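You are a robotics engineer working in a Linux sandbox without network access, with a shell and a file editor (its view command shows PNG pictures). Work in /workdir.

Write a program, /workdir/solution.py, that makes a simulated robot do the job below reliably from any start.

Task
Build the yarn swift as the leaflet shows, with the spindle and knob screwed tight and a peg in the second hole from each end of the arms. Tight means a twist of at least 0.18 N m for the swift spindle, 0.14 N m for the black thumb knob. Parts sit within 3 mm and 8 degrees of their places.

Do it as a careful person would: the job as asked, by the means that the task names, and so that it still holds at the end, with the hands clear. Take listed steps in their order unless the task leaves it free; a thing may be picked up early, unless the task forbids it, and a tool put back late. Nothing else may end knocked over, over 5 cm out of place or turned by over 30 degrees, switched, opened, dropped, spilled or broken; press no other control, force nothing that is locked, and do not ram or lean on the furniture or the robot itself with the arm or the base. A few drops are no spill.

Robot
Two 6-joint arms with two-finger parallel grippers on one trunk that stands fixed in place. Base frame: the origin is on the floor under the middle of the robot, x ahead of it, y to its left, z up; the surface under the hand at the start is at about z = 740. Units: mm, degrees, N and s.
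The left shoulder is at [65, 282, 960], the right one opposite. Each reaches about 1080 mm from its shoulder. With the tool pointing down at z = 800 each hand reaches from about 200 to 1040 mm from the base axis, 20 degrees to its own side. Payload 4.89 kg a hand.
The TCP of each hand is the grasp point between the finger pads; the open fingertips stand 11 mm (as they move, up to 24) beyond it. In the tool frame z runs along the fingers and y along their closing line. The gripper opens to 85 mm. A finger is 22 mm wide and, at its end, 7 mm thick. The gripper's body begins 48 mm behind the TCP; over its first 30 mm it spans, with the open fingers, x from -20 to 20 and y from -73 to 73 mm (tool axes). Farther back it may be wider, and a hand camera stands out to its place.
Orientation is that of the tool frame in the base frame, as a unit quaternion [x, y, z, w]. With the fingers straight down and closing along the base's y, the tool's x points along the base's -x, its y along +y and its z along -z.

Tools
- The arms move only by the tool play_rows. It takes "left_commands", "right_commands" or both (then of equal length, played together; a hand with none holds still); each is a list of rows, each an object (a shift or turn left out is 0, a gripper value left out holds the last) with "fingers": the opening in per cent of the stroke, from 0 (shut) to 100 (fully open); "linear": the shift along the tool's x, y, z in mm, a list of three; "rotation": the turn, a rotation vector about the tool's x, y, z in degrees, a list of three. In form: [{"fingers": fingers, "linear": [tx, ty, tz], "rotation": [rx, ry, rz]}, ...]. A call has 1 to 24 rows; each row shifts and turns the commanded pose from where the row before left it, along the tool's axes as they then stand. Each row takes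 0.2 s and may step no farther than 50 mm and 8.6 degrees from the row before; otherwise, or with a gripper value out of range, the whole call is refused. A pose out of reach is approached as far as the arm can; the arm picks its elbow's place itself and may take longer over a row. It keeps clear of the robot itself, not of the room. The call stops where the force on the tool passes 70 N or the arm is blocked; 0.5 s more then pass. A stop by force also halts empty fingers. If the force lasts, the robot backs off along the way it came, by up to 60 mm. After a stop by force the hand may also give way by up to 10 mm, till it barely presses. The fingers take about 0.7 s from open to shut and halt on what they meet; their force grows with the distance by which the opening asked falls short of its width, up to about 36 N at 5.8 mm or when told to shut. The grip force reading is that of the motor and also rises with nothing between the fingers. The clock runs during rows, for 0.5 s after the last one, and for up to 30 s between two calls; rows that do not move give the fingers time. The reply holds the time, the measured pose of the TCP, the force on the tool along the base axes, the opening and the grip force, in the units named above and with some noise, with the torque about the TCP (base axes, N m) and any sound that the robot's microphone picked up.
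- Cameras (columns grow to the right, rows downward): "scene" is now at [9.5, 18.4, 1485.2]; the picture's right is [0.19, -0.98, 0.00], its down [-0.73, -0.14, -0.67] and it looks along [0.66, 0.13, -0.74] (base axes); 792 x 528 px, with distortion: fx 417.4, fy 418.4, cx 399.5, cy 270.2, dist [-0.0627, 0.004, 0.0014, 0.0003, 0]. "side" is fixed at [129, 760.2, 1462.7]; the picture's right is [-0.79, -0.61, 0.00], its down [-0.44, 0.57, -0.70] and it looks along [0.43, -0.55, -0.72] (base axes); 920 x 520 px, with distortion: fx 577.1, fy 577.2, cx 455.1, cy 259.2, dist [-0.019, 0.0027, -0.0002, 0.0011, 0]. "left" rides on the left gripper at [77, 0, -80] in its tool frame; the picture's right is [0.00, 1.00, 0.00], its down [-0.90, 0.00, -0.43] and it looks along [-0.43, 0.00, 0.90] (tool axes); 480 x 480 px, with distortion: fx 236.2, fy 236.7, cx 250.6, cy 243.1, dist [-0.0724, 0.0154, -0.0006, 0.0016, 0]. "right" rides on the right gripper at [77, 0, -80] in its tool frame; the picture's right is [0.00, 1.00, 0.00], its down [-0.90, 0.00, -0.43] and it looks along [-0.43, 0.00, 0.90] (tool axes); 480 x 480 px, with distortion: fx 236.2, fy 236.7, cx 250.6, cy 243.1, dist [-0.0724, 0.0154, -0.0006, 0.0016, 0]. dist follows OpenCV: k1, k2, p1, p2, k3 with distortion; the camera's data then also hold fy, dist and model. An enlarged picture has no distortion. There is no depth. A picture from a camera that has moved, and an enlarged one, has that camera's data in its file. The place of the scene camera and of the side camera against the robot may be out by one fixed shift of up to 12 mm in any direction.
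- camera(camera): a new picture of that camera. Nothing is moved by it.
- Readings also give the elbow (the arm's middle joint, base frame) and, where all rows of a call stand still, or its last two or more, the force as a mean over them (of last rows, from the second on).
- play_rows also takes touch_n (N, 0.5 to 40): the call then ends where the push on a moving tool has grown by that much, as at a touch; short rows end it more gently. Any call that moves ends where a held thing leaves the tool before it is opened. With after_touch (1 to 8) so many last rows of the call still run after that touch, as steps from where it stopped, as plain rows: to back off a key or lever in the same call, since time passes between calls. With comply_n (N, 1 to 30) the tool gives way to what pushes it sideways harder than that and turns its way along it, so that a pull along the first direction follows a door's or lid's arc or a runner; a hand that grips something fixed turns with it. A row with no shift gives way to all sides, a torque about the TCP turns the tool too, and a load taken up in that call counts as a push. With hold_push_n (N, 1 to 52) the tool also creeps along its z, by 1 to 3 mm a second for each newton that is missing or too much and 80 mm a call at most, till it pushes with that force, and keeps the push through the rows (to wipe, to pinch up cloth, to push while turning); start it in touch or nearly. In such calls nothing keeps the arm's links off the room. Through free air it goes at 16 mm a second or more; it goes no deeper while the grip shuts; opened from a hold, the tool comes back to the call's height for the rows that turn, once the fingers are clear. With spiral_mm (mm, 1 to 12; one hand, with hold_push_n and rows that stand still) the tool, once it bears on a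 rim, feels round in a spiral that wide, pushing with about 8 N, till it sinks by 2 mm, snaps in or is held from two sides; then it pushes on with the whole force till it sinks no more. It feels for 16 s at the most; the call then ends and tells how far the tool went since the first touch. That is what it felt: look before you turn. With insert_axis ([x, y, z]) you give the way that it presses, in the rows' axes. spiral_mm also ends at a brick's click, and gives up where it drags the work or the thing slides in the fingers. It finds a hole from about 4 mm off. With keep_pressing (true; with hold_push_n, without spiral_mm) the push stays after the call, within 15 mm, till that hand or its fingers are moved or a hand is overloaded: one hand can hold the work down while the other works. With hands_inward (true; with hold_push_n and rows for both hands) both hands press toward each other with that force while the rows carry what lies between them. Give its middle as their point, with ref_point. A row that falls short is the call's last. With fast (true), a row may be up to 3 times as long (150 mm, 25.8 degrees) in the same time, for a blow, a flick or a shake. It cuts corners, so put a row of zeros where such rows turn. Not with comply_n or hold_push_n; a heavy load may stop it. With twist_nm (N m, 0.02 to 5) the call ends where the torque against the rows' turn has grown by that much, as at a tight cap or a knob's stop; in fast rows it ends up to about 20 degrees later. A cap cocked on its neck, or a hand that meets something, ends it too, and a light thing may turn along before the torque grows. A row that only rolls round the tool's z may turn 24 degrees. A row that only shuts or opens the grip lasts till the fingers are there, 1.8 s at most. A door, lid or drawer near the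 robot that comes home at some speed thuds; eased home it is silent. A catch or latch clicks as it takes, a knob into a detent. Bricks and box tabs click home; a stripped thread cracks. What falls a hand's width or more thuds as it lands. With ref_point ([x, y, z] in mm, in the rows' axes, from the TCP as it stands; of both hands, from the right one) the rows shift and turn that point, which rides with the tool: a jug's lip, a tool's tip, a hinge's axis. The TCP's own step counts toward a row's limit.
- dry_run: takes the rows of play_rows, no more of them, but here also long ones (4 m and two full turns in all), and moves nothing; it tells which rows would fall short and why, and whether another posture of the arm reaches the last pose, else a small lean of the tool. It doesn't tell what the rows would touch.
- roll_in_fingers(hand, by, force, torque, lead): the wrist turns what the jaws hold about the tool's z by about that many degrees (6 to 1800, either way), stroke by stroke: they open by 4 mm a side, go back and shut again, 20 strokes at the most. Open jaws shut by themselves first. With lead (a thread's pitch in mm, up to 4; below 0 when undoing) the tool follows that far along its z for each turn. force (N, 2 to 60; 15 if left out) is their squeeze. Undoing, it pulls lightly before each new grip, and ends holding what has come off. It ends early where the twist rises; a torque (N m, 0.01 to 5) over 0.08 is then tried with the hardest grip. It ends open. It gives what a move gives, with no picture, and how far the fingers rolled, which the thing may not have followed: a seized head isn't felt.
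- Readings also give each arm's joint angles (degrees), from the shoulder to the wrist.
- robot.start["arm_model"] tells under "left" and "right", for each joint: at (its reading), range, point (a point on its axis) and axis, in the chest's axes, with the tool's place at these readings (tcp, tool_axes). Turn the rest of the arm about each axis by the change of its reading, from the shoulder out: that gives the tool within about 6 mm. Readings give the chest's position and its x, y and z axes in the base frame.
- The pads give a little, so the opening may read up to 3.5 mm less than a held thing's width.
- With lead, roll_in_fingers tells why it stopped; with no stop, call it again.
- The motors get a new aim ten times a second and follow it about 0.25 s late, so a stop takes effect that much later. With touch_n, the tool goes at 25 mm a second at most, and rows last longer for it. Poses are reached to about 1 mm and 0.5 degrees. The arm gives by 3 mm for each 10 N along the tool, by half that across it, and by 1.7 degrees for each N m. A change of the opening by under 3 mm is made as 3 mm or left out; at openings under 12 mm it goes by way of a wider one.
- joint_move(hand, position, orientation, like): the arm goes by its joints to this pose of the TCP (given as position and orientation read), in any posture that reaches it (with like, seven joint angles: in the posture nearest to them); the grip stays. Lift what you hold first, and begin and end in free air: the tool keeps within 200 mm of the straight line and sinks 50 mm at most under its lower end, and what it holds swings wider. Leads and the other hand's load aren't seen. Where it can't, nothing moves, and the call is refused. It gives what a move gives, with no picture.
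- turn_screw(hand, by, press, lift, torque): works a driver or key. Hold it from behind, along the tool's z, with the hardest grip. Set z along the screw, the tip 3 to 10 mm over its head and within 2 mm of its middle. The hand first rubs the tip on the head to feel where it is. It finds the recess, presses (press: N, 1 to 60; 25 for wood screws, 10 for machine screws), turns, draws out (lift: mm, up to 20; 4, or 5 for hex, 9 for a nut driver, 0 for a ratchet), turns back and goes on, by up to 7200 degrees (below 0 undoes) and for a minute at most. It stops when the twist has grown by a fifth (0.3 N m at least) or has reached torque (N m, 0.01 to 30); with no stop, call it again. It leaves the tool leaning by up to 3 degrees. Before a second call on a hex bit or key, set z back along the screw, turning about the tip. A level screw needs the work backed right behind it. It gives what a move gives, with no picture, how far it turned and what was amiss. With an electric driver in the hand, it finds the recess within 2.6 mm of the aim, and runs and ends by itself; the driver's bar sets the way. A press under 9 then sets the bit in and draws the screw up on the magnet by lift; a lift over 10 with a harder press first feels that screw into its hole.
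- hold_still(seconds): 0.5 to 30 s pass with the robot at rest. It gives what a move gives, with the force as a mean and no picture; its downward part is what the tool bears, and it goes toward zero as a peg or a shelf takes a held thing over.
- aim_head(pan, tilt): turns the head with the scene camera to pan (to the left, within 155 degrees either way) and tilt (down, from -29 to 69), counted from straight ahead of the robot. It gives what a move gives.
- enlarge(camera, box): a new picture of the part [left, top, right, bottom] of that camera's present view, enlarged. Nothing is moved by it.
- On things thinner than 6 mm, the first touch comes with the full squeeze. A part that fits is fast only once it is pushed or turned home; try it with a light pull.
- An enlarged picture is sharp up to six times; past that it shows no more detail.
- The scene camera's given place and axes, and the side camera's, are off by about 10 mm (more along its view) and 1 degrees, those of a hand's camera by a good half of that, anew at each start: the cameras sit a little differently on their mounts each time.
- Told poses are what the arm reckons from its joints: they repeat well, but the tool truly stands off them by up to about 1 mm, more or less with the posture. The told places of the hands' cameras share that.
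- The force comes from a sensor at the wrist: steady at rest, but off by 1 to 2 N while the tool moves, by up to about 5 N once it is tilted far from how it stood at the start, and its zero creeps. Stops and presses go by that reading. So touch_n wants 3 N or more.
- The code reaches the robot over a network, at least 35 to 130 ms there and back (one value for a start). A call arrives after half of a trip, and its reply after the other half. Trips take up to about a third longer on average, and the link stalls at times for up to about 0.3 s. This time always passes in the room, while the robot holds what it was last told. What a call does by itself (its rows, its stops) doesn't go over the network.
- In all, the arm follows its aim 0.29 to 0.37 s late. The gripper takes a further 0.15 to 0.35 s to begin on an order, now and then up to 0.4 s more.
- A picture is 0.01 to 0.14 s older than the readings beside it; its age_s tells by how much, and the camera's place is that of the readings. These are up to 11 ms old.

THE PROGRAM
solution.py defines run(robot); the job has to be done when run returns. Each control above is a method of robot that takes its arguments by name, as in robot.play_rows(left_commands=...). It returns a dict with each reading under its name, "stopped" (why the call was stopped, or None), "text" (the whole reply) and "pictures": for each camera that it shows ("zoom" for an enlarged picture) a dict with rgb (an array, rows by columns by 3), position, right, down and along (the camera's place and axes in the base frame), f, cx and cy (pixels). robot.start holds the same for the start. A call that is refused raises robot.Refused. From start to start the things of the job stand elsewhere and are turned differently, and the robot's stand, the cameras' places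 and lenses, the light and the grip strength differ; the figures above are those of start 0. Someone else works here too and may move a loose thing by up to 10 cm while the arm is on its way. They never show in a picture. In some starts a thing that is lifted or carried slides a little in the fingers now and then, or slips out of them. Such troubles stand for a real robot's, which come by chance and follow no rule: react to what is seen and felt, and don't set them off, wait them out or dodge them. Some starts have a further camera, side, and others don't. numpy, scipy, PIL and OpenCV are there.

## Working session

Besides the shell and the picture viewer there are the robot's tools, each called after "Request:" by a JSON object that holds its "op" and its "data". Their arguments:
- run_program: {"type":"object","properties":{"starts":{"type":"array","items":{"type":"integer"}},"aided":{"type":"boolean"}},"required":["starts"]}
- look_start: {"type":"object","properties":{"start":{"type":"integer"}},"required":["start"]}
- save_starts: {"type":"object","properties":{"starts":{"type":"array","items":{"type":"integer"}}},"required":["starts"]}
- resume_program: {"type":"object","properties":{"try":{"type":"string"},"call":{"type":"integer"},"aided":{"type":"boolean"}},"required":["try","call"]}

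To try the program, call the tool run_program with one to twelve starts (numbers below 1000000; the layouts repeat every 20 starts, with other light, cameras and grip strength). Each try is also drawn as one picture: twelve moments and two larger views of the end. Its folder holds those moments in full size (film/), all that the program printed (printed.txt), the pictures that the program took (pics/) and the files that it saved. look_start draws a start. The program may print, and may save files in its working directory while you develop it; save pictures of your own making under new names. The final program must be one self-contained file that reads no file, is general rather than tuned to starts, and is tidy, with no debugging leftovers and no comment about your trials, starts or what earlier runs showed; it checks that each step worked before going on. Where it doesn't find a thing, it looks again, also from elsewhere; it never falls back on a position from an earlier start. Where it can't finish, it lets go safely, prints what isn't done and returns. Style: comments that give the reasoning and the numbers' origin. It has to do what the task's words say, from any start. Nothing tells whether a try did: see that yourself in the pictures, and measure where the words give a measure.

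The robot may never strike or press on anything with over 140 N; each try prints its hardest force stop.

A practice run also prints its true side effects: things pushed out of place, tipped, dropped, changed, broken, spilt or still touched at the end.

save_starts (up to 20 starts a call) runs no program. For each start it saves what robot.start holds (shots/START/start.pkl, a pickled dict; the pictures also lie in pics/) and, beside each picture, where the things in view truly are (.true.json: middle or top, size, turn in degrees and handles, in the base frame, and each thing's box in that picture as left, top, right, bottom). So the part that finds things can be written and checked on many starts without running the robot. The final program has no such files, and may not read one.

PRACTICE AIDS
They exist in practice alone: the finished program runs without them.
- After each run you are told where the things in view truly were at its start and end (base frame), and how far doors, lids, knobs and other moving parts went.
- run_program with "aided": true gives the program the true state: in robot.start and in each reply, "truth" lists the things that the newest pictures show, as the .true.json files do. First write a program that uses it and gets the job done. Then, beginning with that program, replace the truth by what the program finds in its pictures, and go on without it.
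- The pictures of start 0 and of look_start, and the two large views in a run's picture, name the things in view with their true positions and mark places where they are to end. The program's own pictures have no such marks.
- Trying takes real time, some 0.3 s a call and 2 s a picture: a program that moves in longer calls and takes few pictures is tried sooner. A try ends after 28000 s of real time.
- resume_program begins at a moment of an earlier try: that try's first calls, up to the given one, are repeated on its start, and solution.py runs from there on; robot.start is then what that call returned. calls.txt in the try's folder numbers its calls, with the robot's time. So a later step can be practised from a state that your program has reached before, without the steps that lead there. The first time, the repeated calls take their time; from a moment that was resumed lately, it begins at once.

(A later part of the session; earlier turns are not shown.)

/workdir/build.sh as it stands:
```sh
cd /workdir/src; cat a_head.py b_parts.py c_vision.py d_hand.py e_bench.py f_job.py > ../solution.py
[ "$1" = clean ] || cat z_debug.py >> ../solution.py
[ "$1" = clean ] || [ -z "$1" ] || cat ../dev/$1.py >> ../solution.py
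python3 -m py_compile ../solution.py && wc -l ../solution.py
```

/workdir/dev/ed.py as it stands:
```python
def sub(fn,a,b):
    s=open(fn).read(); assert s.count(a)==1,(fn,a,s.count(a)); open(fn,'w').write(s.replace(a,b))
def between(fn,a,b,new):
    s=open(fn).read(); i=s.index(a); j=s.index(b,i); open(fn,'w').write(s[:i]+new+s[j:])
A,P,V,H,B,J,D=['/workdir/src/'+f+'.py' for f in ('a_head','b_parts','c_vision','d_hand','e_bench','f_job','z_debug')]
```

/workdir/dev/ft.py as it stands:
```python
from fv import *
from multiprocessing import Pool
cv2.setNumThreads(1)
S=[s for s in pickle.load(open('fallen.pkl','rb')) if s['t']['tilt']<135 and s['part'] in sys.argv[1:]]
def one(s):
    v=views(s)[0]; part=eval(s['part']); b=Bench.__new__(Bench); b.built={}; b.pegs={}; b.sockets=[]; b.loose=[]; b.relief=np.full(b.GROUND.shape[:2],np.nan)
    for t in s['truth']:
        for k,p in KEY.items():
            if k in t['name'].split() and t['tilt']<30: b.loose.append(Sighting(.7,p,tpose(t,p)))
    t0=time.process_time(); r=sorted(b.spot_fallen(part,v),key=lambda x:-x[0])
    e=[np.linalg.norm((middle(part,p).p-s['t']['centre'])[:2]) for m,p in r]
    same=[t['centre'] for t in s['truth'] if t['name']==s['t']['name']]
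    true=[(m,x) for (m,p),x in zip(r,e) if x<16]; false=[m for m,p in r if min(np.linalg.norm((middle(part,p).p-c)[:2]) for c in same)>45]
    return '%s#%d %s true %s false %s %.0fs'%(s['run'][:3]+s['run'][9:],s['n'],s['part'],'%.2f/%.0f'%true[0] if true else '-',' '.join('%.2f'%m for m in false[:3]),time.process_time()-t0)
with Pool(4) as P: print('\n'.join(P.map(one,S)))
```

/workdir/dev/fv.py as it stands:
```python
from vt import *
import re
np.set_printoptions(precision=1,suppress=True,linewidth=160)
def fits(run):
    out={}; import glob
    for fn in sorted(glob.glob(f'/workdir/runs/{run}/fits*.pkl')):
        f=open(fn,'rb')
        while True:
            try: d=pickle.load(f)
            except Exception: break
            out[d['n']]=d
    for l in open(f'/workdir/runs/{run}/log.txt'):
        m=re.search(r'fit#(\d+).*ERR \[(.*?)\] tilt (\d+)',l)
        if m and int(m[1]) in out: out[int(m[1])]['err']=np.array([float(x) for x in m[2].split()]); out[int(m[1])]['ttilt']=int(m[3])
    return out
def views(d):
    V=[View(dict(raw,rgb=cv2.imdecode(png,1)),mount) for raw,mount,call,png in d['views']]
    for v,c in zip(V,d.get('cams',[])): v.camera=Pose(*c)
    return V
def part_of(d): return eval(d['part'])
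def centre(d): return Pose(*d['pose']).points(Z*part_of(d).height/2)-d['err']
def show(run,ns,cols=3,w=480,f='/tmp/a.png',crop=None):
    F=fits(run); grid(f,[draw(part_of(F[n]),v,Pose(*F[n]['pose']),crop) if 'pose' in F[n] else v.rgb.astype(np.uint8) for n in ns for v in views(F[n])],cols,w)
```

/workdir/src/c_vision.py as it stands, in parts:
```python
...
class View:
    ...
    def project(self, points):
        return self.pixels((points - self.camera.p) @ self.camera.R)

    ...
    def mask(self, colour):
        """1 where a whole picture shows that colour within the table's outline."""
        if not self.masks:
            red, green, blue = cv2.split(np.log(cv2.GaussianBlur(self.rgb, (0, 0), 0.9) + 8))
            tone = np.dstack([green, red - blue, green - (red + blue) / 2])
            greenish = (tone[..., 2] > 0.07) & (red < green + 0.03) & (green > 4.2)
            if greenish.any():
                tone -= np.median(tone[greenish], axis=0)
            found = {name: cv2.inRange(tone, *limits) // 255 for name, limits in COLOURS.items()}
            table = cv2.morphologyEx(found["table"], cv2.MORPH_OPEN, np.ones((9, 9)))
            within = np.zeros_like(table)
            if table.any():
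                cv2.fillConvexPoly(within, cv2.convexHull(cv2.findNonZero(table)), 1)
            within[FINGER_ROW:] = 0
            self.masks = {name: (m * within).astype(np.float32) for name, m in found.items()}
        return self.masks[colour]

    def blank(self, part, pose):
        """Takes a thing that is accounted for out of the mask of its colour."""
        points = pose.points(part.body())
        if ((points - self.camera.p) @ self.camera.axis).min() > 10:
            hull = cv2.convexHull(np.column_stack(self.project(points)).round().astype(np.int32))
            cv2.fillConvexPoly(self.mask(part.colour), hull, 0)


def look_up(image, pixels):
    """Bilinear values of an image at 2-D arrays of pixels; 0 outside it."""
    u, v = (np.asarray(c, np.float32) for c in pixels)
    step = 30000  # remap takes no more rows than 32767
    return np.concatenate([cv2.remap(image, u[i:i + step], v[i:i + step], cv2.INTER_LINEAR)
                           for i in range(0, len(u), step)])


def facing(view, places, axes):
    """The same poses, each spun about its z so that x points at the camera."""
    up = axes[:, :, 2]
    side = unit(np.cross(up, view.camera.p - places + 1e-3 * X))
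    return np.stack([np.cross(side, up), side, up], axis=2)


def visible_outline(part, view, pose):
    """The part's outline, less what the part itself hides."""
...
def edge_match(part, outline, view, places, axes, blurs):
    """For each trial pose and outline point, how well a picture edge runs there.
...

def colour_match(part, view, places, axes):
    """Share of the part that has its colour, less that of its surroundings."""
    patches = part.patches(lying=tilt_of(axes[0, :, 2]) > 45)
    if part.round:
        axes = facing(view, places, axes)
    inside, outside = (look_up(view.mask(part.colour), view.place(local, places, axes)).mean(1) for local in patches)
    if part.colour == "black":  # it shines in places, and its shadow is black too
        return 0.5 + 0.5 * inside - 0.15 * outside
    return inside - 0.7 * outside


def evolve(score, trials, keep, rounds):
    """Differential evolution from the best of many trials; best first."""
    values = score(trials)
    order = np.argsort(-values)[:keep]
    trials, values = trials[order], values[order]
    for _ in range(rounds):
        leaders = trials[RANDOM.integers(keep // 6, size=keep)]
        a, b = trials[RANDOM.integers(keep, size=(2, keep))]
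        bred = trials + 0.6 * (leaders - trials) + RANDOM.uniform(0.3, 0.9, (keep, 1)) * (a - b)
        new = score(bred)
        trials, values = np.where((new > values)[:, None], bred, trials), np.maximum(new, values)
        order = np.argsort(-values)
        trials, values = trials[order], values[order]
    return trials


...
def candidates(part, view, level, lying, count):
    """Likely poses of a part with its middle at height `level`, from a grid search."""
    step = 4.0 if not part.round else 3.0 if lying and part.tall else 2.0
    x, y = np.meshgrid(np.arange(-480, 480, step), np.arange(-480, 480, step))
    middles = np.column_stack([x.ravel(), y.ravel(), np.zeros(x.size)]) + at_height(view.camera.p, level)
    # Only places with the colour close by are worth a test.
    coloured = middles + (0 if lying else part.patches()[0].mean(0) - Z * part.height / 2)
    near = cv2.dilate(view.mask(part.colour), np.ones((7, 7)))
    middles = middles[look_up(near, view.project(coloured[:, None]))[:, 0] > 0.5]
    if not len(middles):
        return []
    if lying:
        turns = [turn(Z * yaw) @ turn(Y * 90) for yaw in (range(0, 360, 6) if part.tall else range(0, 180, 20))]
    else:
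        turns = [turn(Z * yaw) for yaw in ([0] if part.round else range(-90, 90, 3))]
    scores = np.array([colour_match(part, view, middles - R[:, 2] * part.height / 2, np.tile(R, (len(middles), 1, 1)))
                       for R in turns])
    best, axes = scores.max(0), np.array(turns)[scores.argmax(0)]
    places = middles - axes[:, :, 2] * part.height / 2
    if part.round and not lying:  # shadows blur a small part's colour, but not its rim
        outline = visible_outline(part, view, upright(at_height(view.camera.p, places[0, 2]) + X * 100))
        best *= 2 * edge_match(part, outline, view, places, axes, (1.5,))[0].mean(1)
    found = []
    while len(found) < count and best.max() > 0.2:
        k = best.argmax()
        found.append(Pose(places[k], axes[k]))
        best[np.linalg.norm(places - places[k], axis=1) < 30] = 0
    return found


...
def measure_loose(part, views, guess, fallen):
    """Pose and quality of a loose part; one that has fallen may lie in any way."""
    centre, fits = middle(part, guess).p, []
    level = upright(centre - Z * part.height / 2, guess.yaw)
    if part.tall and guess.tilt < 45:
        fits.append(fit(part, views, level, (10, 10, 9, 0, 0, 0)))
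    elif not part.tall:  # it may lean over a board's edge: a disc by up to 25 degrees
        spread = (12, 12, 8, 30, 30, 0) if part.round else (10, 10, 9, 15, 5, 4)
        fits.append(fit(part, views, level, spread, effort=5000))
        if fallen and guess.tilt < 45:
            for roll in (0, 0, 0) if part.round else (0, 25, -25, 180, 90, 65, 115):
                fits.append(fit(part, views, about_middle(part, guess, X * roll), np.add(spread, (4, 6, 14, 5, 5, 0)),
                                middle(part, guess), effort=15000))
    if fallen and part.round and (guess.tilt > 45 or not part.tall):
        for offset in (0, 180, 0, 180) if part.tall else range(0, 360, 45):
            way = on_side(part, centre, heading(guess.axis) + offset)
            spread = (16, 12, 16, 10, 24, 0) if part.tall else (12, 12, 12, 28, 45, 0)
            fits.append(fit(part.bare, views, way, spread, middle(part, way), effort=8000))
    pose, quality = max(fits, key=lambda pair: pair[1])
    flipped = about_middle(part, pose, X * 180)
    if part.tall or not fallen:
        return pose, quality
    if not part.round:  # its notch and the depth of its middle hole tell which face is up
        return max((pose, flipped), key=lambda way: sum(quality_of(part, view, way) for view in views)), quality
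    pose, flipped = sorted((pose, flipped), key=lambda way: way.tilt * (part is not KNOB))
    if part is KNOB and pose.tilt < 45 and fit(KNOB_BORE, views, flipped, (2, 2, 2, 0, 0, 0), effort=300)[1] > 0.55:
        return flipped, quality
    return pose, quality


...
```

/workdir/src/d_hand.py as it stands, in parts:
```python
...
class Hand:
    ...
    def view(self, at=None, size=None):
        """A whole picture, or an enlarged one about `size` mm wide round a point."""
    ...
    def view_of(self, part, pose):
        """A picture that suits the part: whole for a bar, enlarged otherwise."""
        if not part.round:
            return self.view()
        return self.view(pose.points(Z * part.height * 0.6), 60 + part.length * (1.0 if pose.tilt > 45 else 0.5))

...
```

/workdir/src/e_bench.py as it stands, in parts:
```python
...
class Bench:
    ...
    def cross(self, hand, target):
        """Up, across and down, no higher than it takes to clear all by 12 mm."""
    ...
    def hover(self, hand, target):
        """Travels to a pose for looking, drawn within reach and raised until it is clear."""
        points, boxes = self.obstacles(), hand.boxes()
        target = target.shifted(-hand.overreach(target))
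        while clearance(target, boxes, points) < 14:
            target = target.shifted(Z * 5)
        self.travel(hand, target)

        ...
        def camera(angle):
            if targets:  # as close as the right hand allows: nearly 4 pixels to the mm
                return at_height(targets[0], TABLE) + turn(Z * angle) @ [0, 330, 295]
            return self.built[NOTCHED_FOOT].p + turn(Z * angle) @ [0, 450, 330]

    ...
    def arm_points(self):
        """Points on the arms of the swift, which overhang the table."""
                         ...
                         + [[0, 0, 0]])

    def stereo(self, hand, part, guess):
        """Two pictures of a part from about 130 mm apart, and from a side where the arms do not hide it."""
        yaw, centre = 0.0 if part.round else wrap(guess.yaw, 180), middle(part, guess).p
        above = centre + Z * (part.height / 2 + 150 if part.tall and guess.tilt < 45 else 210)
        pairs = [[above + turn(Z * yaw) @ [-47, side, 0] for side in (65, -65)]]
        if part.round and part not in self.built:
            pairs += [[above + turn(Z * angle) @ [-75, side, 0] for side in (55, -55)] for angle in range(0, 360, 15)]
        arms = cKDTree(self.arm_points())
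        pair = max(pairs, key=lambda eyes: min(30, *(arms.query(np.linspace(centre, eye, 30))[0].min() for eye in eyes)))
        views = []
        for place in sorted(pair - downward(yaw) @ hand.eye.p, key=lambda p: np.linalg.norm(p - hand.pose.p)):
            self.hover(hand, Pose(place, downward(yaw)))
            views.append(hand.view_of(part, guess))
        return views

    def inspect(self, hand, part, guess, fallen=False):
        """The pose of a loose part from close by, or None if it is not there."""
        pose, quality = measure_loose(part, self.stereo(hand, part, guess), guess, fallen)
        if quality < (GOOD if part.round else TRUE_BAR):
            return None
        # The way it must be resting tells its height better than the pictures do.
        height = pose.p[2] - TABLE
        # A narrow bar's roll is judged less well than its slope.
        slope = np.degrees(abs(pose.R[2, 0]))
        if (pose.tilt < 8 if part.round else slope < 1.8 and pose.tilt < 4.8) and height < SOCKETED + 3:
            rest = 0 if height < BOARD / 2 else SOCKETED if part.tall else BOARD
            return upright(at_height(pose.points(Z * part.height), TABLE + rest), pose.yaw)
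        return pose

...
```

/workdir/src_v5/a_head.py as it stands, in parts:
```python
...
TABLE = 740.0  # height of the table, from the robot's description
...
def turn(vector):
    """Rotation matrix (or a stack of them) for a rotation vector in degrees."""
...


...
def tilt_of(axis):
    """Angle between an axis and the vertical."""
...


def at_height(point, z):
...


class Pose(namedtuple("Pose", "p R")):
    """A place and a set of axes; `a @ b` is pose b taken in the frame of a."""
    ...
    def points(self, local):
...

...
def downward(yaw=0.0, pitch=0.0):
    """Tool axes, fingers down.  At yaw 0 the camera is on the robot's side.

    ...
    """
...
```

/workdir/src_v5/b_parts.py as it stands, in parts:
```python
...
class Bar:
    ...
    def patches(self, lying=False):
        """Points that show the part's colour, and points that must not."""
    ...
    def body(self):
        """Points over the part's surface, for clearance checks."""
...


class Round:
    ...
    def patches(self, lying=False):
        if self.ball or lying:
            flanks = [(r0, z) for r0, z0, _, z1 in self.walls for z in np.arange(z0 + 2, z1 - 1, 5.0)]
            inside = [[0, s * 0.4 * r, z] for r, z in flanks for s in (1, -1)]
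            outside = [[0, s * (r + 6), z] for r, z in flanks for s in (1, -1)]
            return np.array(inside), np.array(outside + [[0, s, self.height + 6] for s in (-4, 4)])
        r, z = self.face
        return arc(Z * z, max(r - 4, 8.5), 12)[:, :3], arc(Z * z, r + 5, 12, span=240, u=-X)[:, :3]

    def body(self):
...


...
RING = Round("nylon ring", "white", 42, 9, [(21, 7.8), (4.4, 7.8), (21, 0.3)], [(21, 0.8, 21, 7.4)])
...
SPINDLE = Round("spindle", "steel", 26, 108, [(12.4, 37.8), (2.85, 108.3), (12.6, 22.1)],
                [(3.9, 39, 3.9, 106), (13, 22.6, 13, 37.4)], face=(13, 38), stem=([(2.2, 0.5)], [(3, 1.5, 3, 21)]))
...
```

View /tmp/a.png

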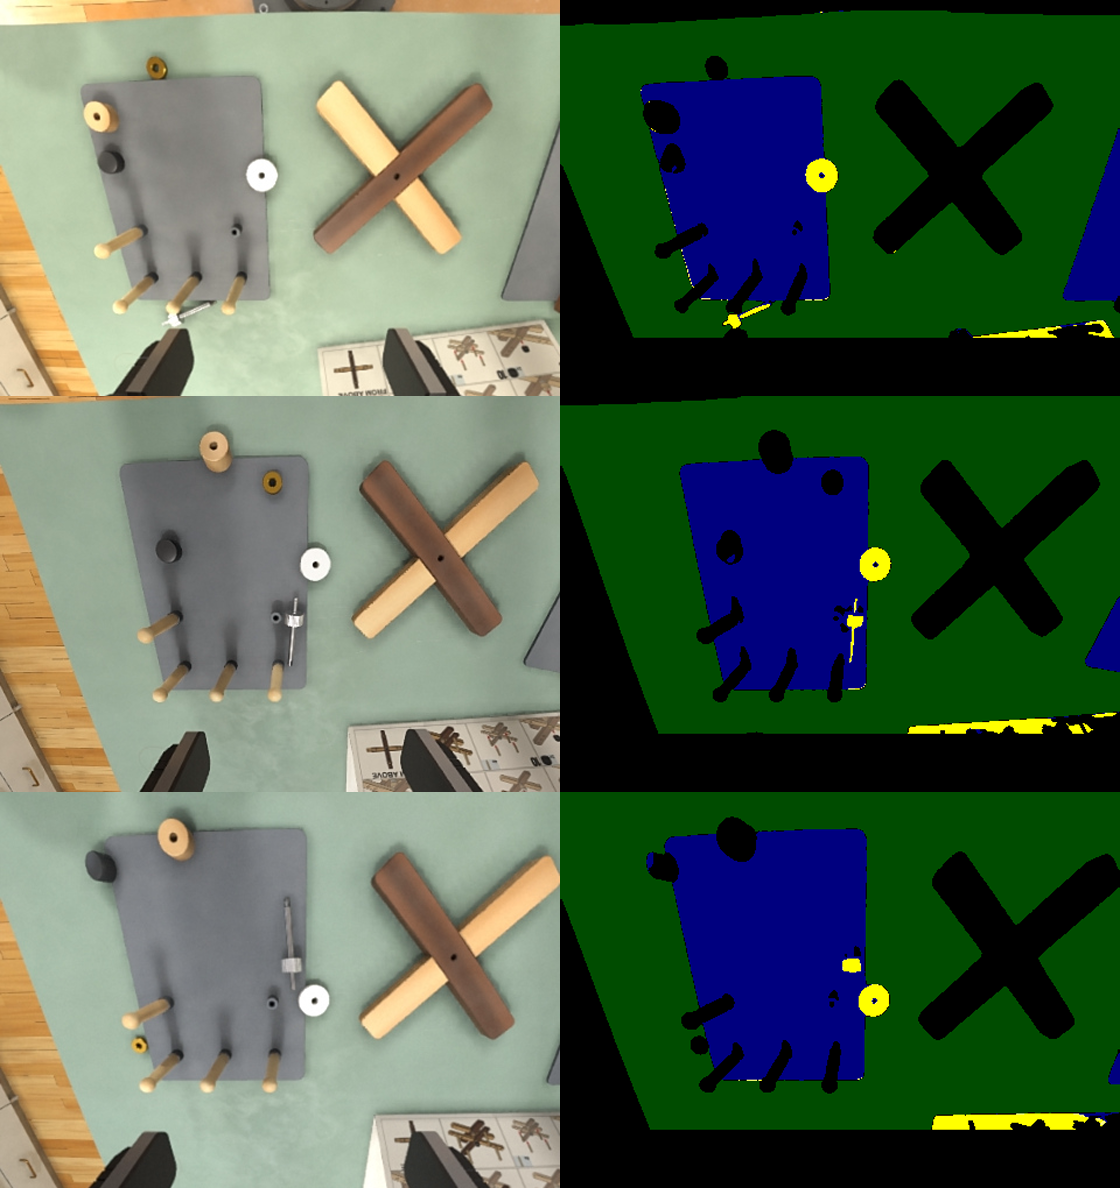

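```bash
cd /workdir/dev && cat > edit3.py <<'E'
from ed import *
sub(P,'''            inside = [[0, s * 0.4 * r, z] for r, z in flanks for s in (1, -1)]
''','''            # The spindle's thin rod mirrors the board, so only its collar counts.
            inside = [[0, s * 0.4 * r, z] for r, z in flanks for s in (1, -1) if r > 5]
''')
sub(V,'''            self.masks = {name: (m * within).astype(np.float32) for name, m in found.items()}
''','''            self.masks = {name: (m * within).astype(np.float32) for name, m in found.items()}
            self.masks["unseen"] = 1 - within.astype(np.float32)
''')
between(V,"def colour_match(","def evolve(",'''def colour_match(part, view, places, axes):
    """Share of the part that has its colour, less that of its surroundings."""
    lying = tilt_of(axes[0, :, 2]) > 45
    if part.round:
        axes = facing(view, places, axes)
    own, around = (view.place(local, places, axes) for local in part.patches(lying))
    inside, outside = (look_up(view.mask(part.colour), pixels).mean(1) for pixels in (own, around))
    if part.colour == "black":  # it shines in places, and its shadow is black too
        return 0.5 + 0.5 * inside - 0.15 * outside
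    if lying:  # a strip of the leaflet, cut off by the mask's rim, is no part
        outside += look_up(view.mask("unseen"), around).mean(1)
    return inside - (1.2 if lying and part is SPINDLE else 0.7) * outside


''')
between(V,'''    middles = np.column_stack([x.ravel()''','''    found = []
    while len(found) < count''','''    # The grid is that of the coloured stretch's middle; only places with the colour close by are worth a test.
    anchor = part.patches(lying)[0][:, 2].mean()
    grid = np.column_stack([x.ravel(), y.ravel(), np.zeros(x.size)])
    grid += at_height(view.camera.p, level if lying else level + anchor - part.height / 2)
    near = cv2.dilate(view.mask(part.colour), np.ones((7, 7)))
    grid = grid[look_up(near, view.project(grid[:, None]))[:, 0] > 0.5]
    if not len(grid):
        return []
    if lying:
        turns = [turn(Z * yaw) @ turn(Y * 90) for yaw in (range(0, 360, 4) if part.tall else range(0, 180, 20))]
    else:
        turns = [turn(Z * yaw) for yaw in ([0] if part.round else range(-90, 90, 3))]
    outline = visible_outline(part, view, Pose(at_height(view.camera.p, level) + X * 100 * (not lying), turns[0]))

    def score(R):
        places, axes = grid - R[:, 2] * anchor, np.tile(R, (len(grid), 1, 1))
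        match = colour_match(part, view, places, axes)
        if part.round and (part is SPINDLE or not lying):  # shadows blur a small part's colour, but not its rim
            match *= 2 * edge_match(part, outline, view, places, axes, (1.5,))[0].mean(1)
        return match

    scores = np.array([score(R) for R in turns])
    best, axes = scores.max(0), np.array(turns)[scores.argmax(0)]
    places = grid - axes[:, :, 2] * anchor
''')
between(B,'''        pairs = [[above + turn(Z * yaw)''','''    def inspect(self''','''        ways = [(yaw, 47, 65)]  # a direction, and how far back and to each side the camera stands
        if part.round and part not in self.built:
            ways += [(angle, 75, 55) for angle in sorted(range(-165, 181, 15), key=abs)]
        arms = cKDTree(self.arm_points())

        def eyes(angle, back, side):
            return above + np.array([[-back, side, 0], [-back, -side, 0]]) @ turn(Z * angle).T

        def merit(way):
            # A long part's edges tell its distance only if they run across the line between the two places.
            across = np.linalg.norm(np.cross(guess.axis, turn(Z * way[0]) @ Y)) * part.tall
            gap = min(arms.query(np.linspace(centre, eye, 30))[0].min() for eye in eyes(*way))
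            return min(gap, 30) + 10 * min(across, 0.7)

        way, views = max(ways, key=merit), []
        axes = downward(np.clip(way[0], -110, 110))
        for place in sorted(eyes(*way) - axes @ hand.eye.p, key=lambda p: np.linalg.norm(p - hand.pose.p)):
            self.hover(hand, Pose(place, axes))
            views.append(hand.view_of(part, guess))
        return views

''')
sub(V,'''    pose, quality = max(fits, key=lambda pair: pair[1])
    flipped''','''    # Nothing lies in the table.
    pose, quality = max(fits, key=lambda pair: pair[1] - max(TABLE - 2 - pair[0].points(part.body())[:, 2].min(), 0) / 50)
    flipped''')
E
python3 edit3.py; python3 ft.py SPINDLE | paste - - | column -t -s$'\t'
```

```text
bash: column: command not found
```

```bash
cd /workdir/dev && python3 ft.py SPINDLE | sed 's/SPINDLE //' | paste - - ; python3 ft.py PEG SPACER WASHER KNOB RING | paste - - | cut -c1-150 | head -40
```

```text
04013#36 true 0.43/3 false 0.24 0.23 0.17 6s	04013#41 true 0.44/2 false 0.30 0.27 2s
04013#43 true 0.40/1 false 0.34 0.27 0.25 3s	04014#28 true 0.31/4 false 0.25 0.20 5s
04014#35 true 0.29/5 false 0.24 0.23 5s	04014#49 true 0.34/5 false 0.24 0.24 5s
04014#56 true 0.41/0 false 0.23 0.23 3s	04014#67 true 0.28/2 false 0.24 0.23 4s
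04014#80 true 0.35/1 false 0.22 0.21 0.17 9s	04014#87 true - false 0.24 0.17 2s
04014#98 true 0.38/1 false 0.25 0.22 3s	04014#100 true 0.37/1 false 0.25 0.23 2s
04014#129 true 0.42/1 false 0.25 0.23 2s	04014#134 true 0.26/4 false 0.25 0.20 3s
04014#136 true 0.28/0 false 0.24 0.20 3s	04014#142 true 0.19/1 false 0.26 0.23 3s
04014#147 true 0.21/1 false 0.25 0.23 3s	04014#149 true 0.42/1 false 0.26 0.23 0.17 2s
04015#34 true 0.26/5 false 0.25 0.24 0.19 6s	04015#39 true 0.17/6 false 0.25 0.24 2s
04015#54 true 0.27/1 false 0.28 0.27 0.21 2s	04015#61 true 0.27/0 false 0.28 0.20 0.19 6s
04015#70 true 0.24/4 false 0.26 0.21 2s	04015#85 true 0.29/1 false 0.26 0.23 0.17 2s
04015#92 true 0.42/2 false 0.34 0.27 0.25 2s	04016#42 true 0.48/1 false 0.21 0.20 0.18 5s
04016#51 true 0.47/2 false 0.21 2s	04016#66 true 0.47/2 false 0.27 0.27 0.18 2s
04016#71 true 0.41/2 false 0.24 0.20 0.17 8s	04016#125 true 0.45/3 false 0.25 0.18 0.15 6s
04018#53 true 0.56/2 false 0.17 2s	04018#60 true 0.38/3 false 0.27 0.26 2s
01711#110 PEG true 0.66/3 false 0.54 0.42 0.16 2s	01711#128 PEG true 0.71/1 false 0.26 2s
01711#133 PEG true 0.69/0 false 0.20 0.16 0.16 1s	01711#135 PEG true 0.48/14 false  1s
01711#140 PEG true 0.52/13 false  2s	01711#142 PEG true 0.48/1 false 0.36 0.33 0.31 2s
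01711#150 PEG true 0.50/14 false  2s	01711#155 PEG true 0.46/15 false  1s
01711#157 PEG true 0.51/16 false 0.18 2s	01711#172 PEG true 0.65/3 false  2s
01711#172 PEG true - false  2s	01711#172 PEG true 0.64/2 false  2s
0173#131 PEG true 0.64/1 false 0.19 1s	0173#131 PEG true 0.48/2 false 0.19 1s
0173#139 PEG true 0.50/1 false 0.25 0.21 2s	0173#162 PEG true 0.48/1 false  2s
0173#171 PEG true 0.64/2 false  1s	0173#171 PEG true 0.39/3 false  2s
0173#177 PEG true 0.58/10 false  2s	0173#179 PEG true 0.51/16 false  1s
0173#185 PEG true 0.47/1 false 0.16 1s	0173#185 PEG true 0.51/15 false 0.16 1s
0173#201 PEG true 0.53/6 false  1s	0173#201 PEG true 0.50/0 false  1s
0173#202 PEG true 0.70/10 false  2s	0173#202 PEG true 0.48/1 false  2s
0173#203 PEG true 0.69/10 false  1s	0173#210 PEG true 0.46/16 false  1s
0173#210 PEG true 0.47/1 false  1s	0173#212 PEG true 0.52/10 false  1s
0173#212 PEG true 0.48/1 false  1s	0173#218 PEG true 0.41/5 false  1s
0173#235 PEG true 0.50/1 false 0.16 2s	0173#239 PEG true 0.68/12 false 0.19 1s
0173#244 PEG true 0.50/1 false  1s	0173#246 PEG true 0.48/1 false  2s
0173#257 PEG true 0.57/2 false 0.36 0.25 0.23 2s	0173#267 PEG true 0.64/1 false 0.25 0.24 2s
0173#267 PEG true 0.38/1 false 0.25 0.24 2s	0173#272 PEG true 0.65/3 false  1s
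0173#274 PEG true 0.36/8 false 0.17 2s	0230#127 PEG true 0.38/5 false  2s
0230#127 PEG true 0.43/15 false  2s	0230#134 PEG true 0.34/1 false 0.31 0.30 0.28 2s
0230#161 PEG true - false  2s	0230#171 PEG true - false 0.17 2s
0230#184 PEG true - false 0.39 0.32 0.23 2s	0230#207 PEG true - false  2s
0230#214 PEG true 0.58/15 false 0.20 0.16 2s	0230#221 PEG true 0.44/1 false 0.19 0.16 2s
0230#262 PEG true 0.57/8 false 0.21 0.16 2s	0230#262 PEG true 0.72/3 false 0.21 0.16 2s
0230#266 PEG true 0.39/10 false  1s	0230#273 PEG true 0.47/1 false 0.26 0.21 0.20 1s
0234#157 PEG true 0.47/3 false  2s	0234#162 PEG true 0.44/4 false  1s
0234#176 PEG true 0.32/15 false  1s	0238#176 PEG true 0.67/3 false  1s
0238#176 PEG true - false  1s	0238#181 PEG true 0.69/11 false  2s
0238#183 PEG true 0.48/1 false 0.25 2s	0238#189 PEG true 0.34/2 false  2s
0238#209 PEG true 0.47/1 false 0.17 2s	0238#210 PEG true 0.48/4 false  1s
0238#218 PEG true 0.47/1 false 0.17 1s	0238#220 PEG true 0.58/3 false  1s
0238#244 PEG true - false  1s	0238#245 PEG true 0.70/14 false 0.26 1s
0238#260 PEG true 0.60/3 false  2s	0238#265 PEG true - false  2s
0238#278 PEG true - false  2s	0238#290 PEG true - false  1s
0238#336 PEG true - false  1s	0239#403 PEG true 0.32/7 false  1s
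0239#440 PEG true 0.32/4 false 0.17 0.15 1s	0239#514 PEG true 0.45/3 false  2s
0239#514 PEG true 0.46/7 false  2s	0239#528 PEG true - false  1s
0239#569 PEG true - false  1s	0239#570 PEG true - false  1s
```

```bash
cd /workdir/dev && python3 - <<'E'
from ed import *
sub(V,'''            cv2.fillConvexPoly(self.mask(part.colour), hull, 0)''','''            for colour in ("white", "steel") if part is RING else (part.colour,):  # those two ranges overlap
                cv2.fillConvexPoly(self.mask(colour), hull, 0)''')
E
python3 ft.py SPINDLE | sed 's/SPINDLE //' | paste - - ;  python3 ft.py SPACER WASHER KNOB RING | paste - - | cut -c1-150 | head -20
```

```text
04013#36 true 0.43/3 false 0.17 6s	04013#41 true 0.44/2 false  2s
04013#43 true 0.40/1 false 0.34 2s	04014#28 true 0.31/4 false  5s
04014#35 true 0.29/5 false  5s	04014#49 true 0.34/5 false  5s
04014#56 true 0.41/0 false  2s	04014#67 true 0.28/2 false  3s
04014#80 true 0.35/1 false 0.28 0.17 0.17 9s	04014#87 true - false  2s
04014#98 true 0.38/1 false  3s	04014#100 true 0.37/1 false  2s
04014#129 true 0.43/1 false  2s	04014#134 true 0.26/4 false  3s
04014#136 true 0.28/0 false  3s	04014#142 true 0.19/1 false  3s
04014#147 true 0.21/1 false  2s	04014#149 true 0.42/1 false 0.17 1s
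04015#34 true 0.26/5 false 0.19 0.17 6s	04015#39 true 0.17/5 false  1s
04015#54 true 0.27/1 false 0.21 1s	04015#61 true 0.27/0 false 0.19 0.17 0.17 5s
04015#70 true 0.24/4 false  1s	04015#85 true 0.29/1 false  1s
04015#92 true 0.42/2 false 0.34 1s	04016#42 true 0.48/1 false 0.32 0.20 0.19 4s
04016#51 true 0.47/2 false 0.36 1s	04016#66 true 0.47/2 false  1s
04016#71 true 0.41/2 false 0.21 0.20 0.18 7s	04016#125 true 0.45/3 false 0.18 0.15 0.15 6s
04018#53 true 0.56/2 false 0.33 1s	04018#60 true 0.38/3 false  1s
03913#68 WASHER true 0.21/2 false  1s	03913#69 WASHER true 0.19/2 false  1s
03913#70 WASHER true 0.33/2 false  1s	03913#71 WASHER true - false  0s
03913#72 WASHER true - false  1s	03913#73 WASHER true 0.31/1 false  1s
03913#74 WASHER true 0.26/7 false  1s	03913#75 WASHER true 0.26/2 false  1s
03913#76 WASHER true 0.46/2 false  1s	03913#77 WASHER true - false  1s
03913#78 WASHER true 0.21/8 false  1s	03913#79 WASHER true 0.36/3 false  1s
03913#80 WASHER true - false  0s	03913#81 WASHER true - false  0s
04013#68 SPACER true 0.45/2 false  2s	04013#78 SPACER true 0.56/4 false 0.20 1s
04013#80 SPACER true 0.63/1 false  1s	04015#117 SPACER true 0.61/5 false  1s
04015#130 SPACER true 0.57/1 false 0.16 1s	04015#132 SPACER true 0.27/4 false  1s
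04015#206 SPACER true 0.27/4 false  1s	
```

```bash
cd /workdir && sh build.sh && python3 -m pyflakes solution.py 2>/dev/null | head
```

```text
2213 ../solution.py
```

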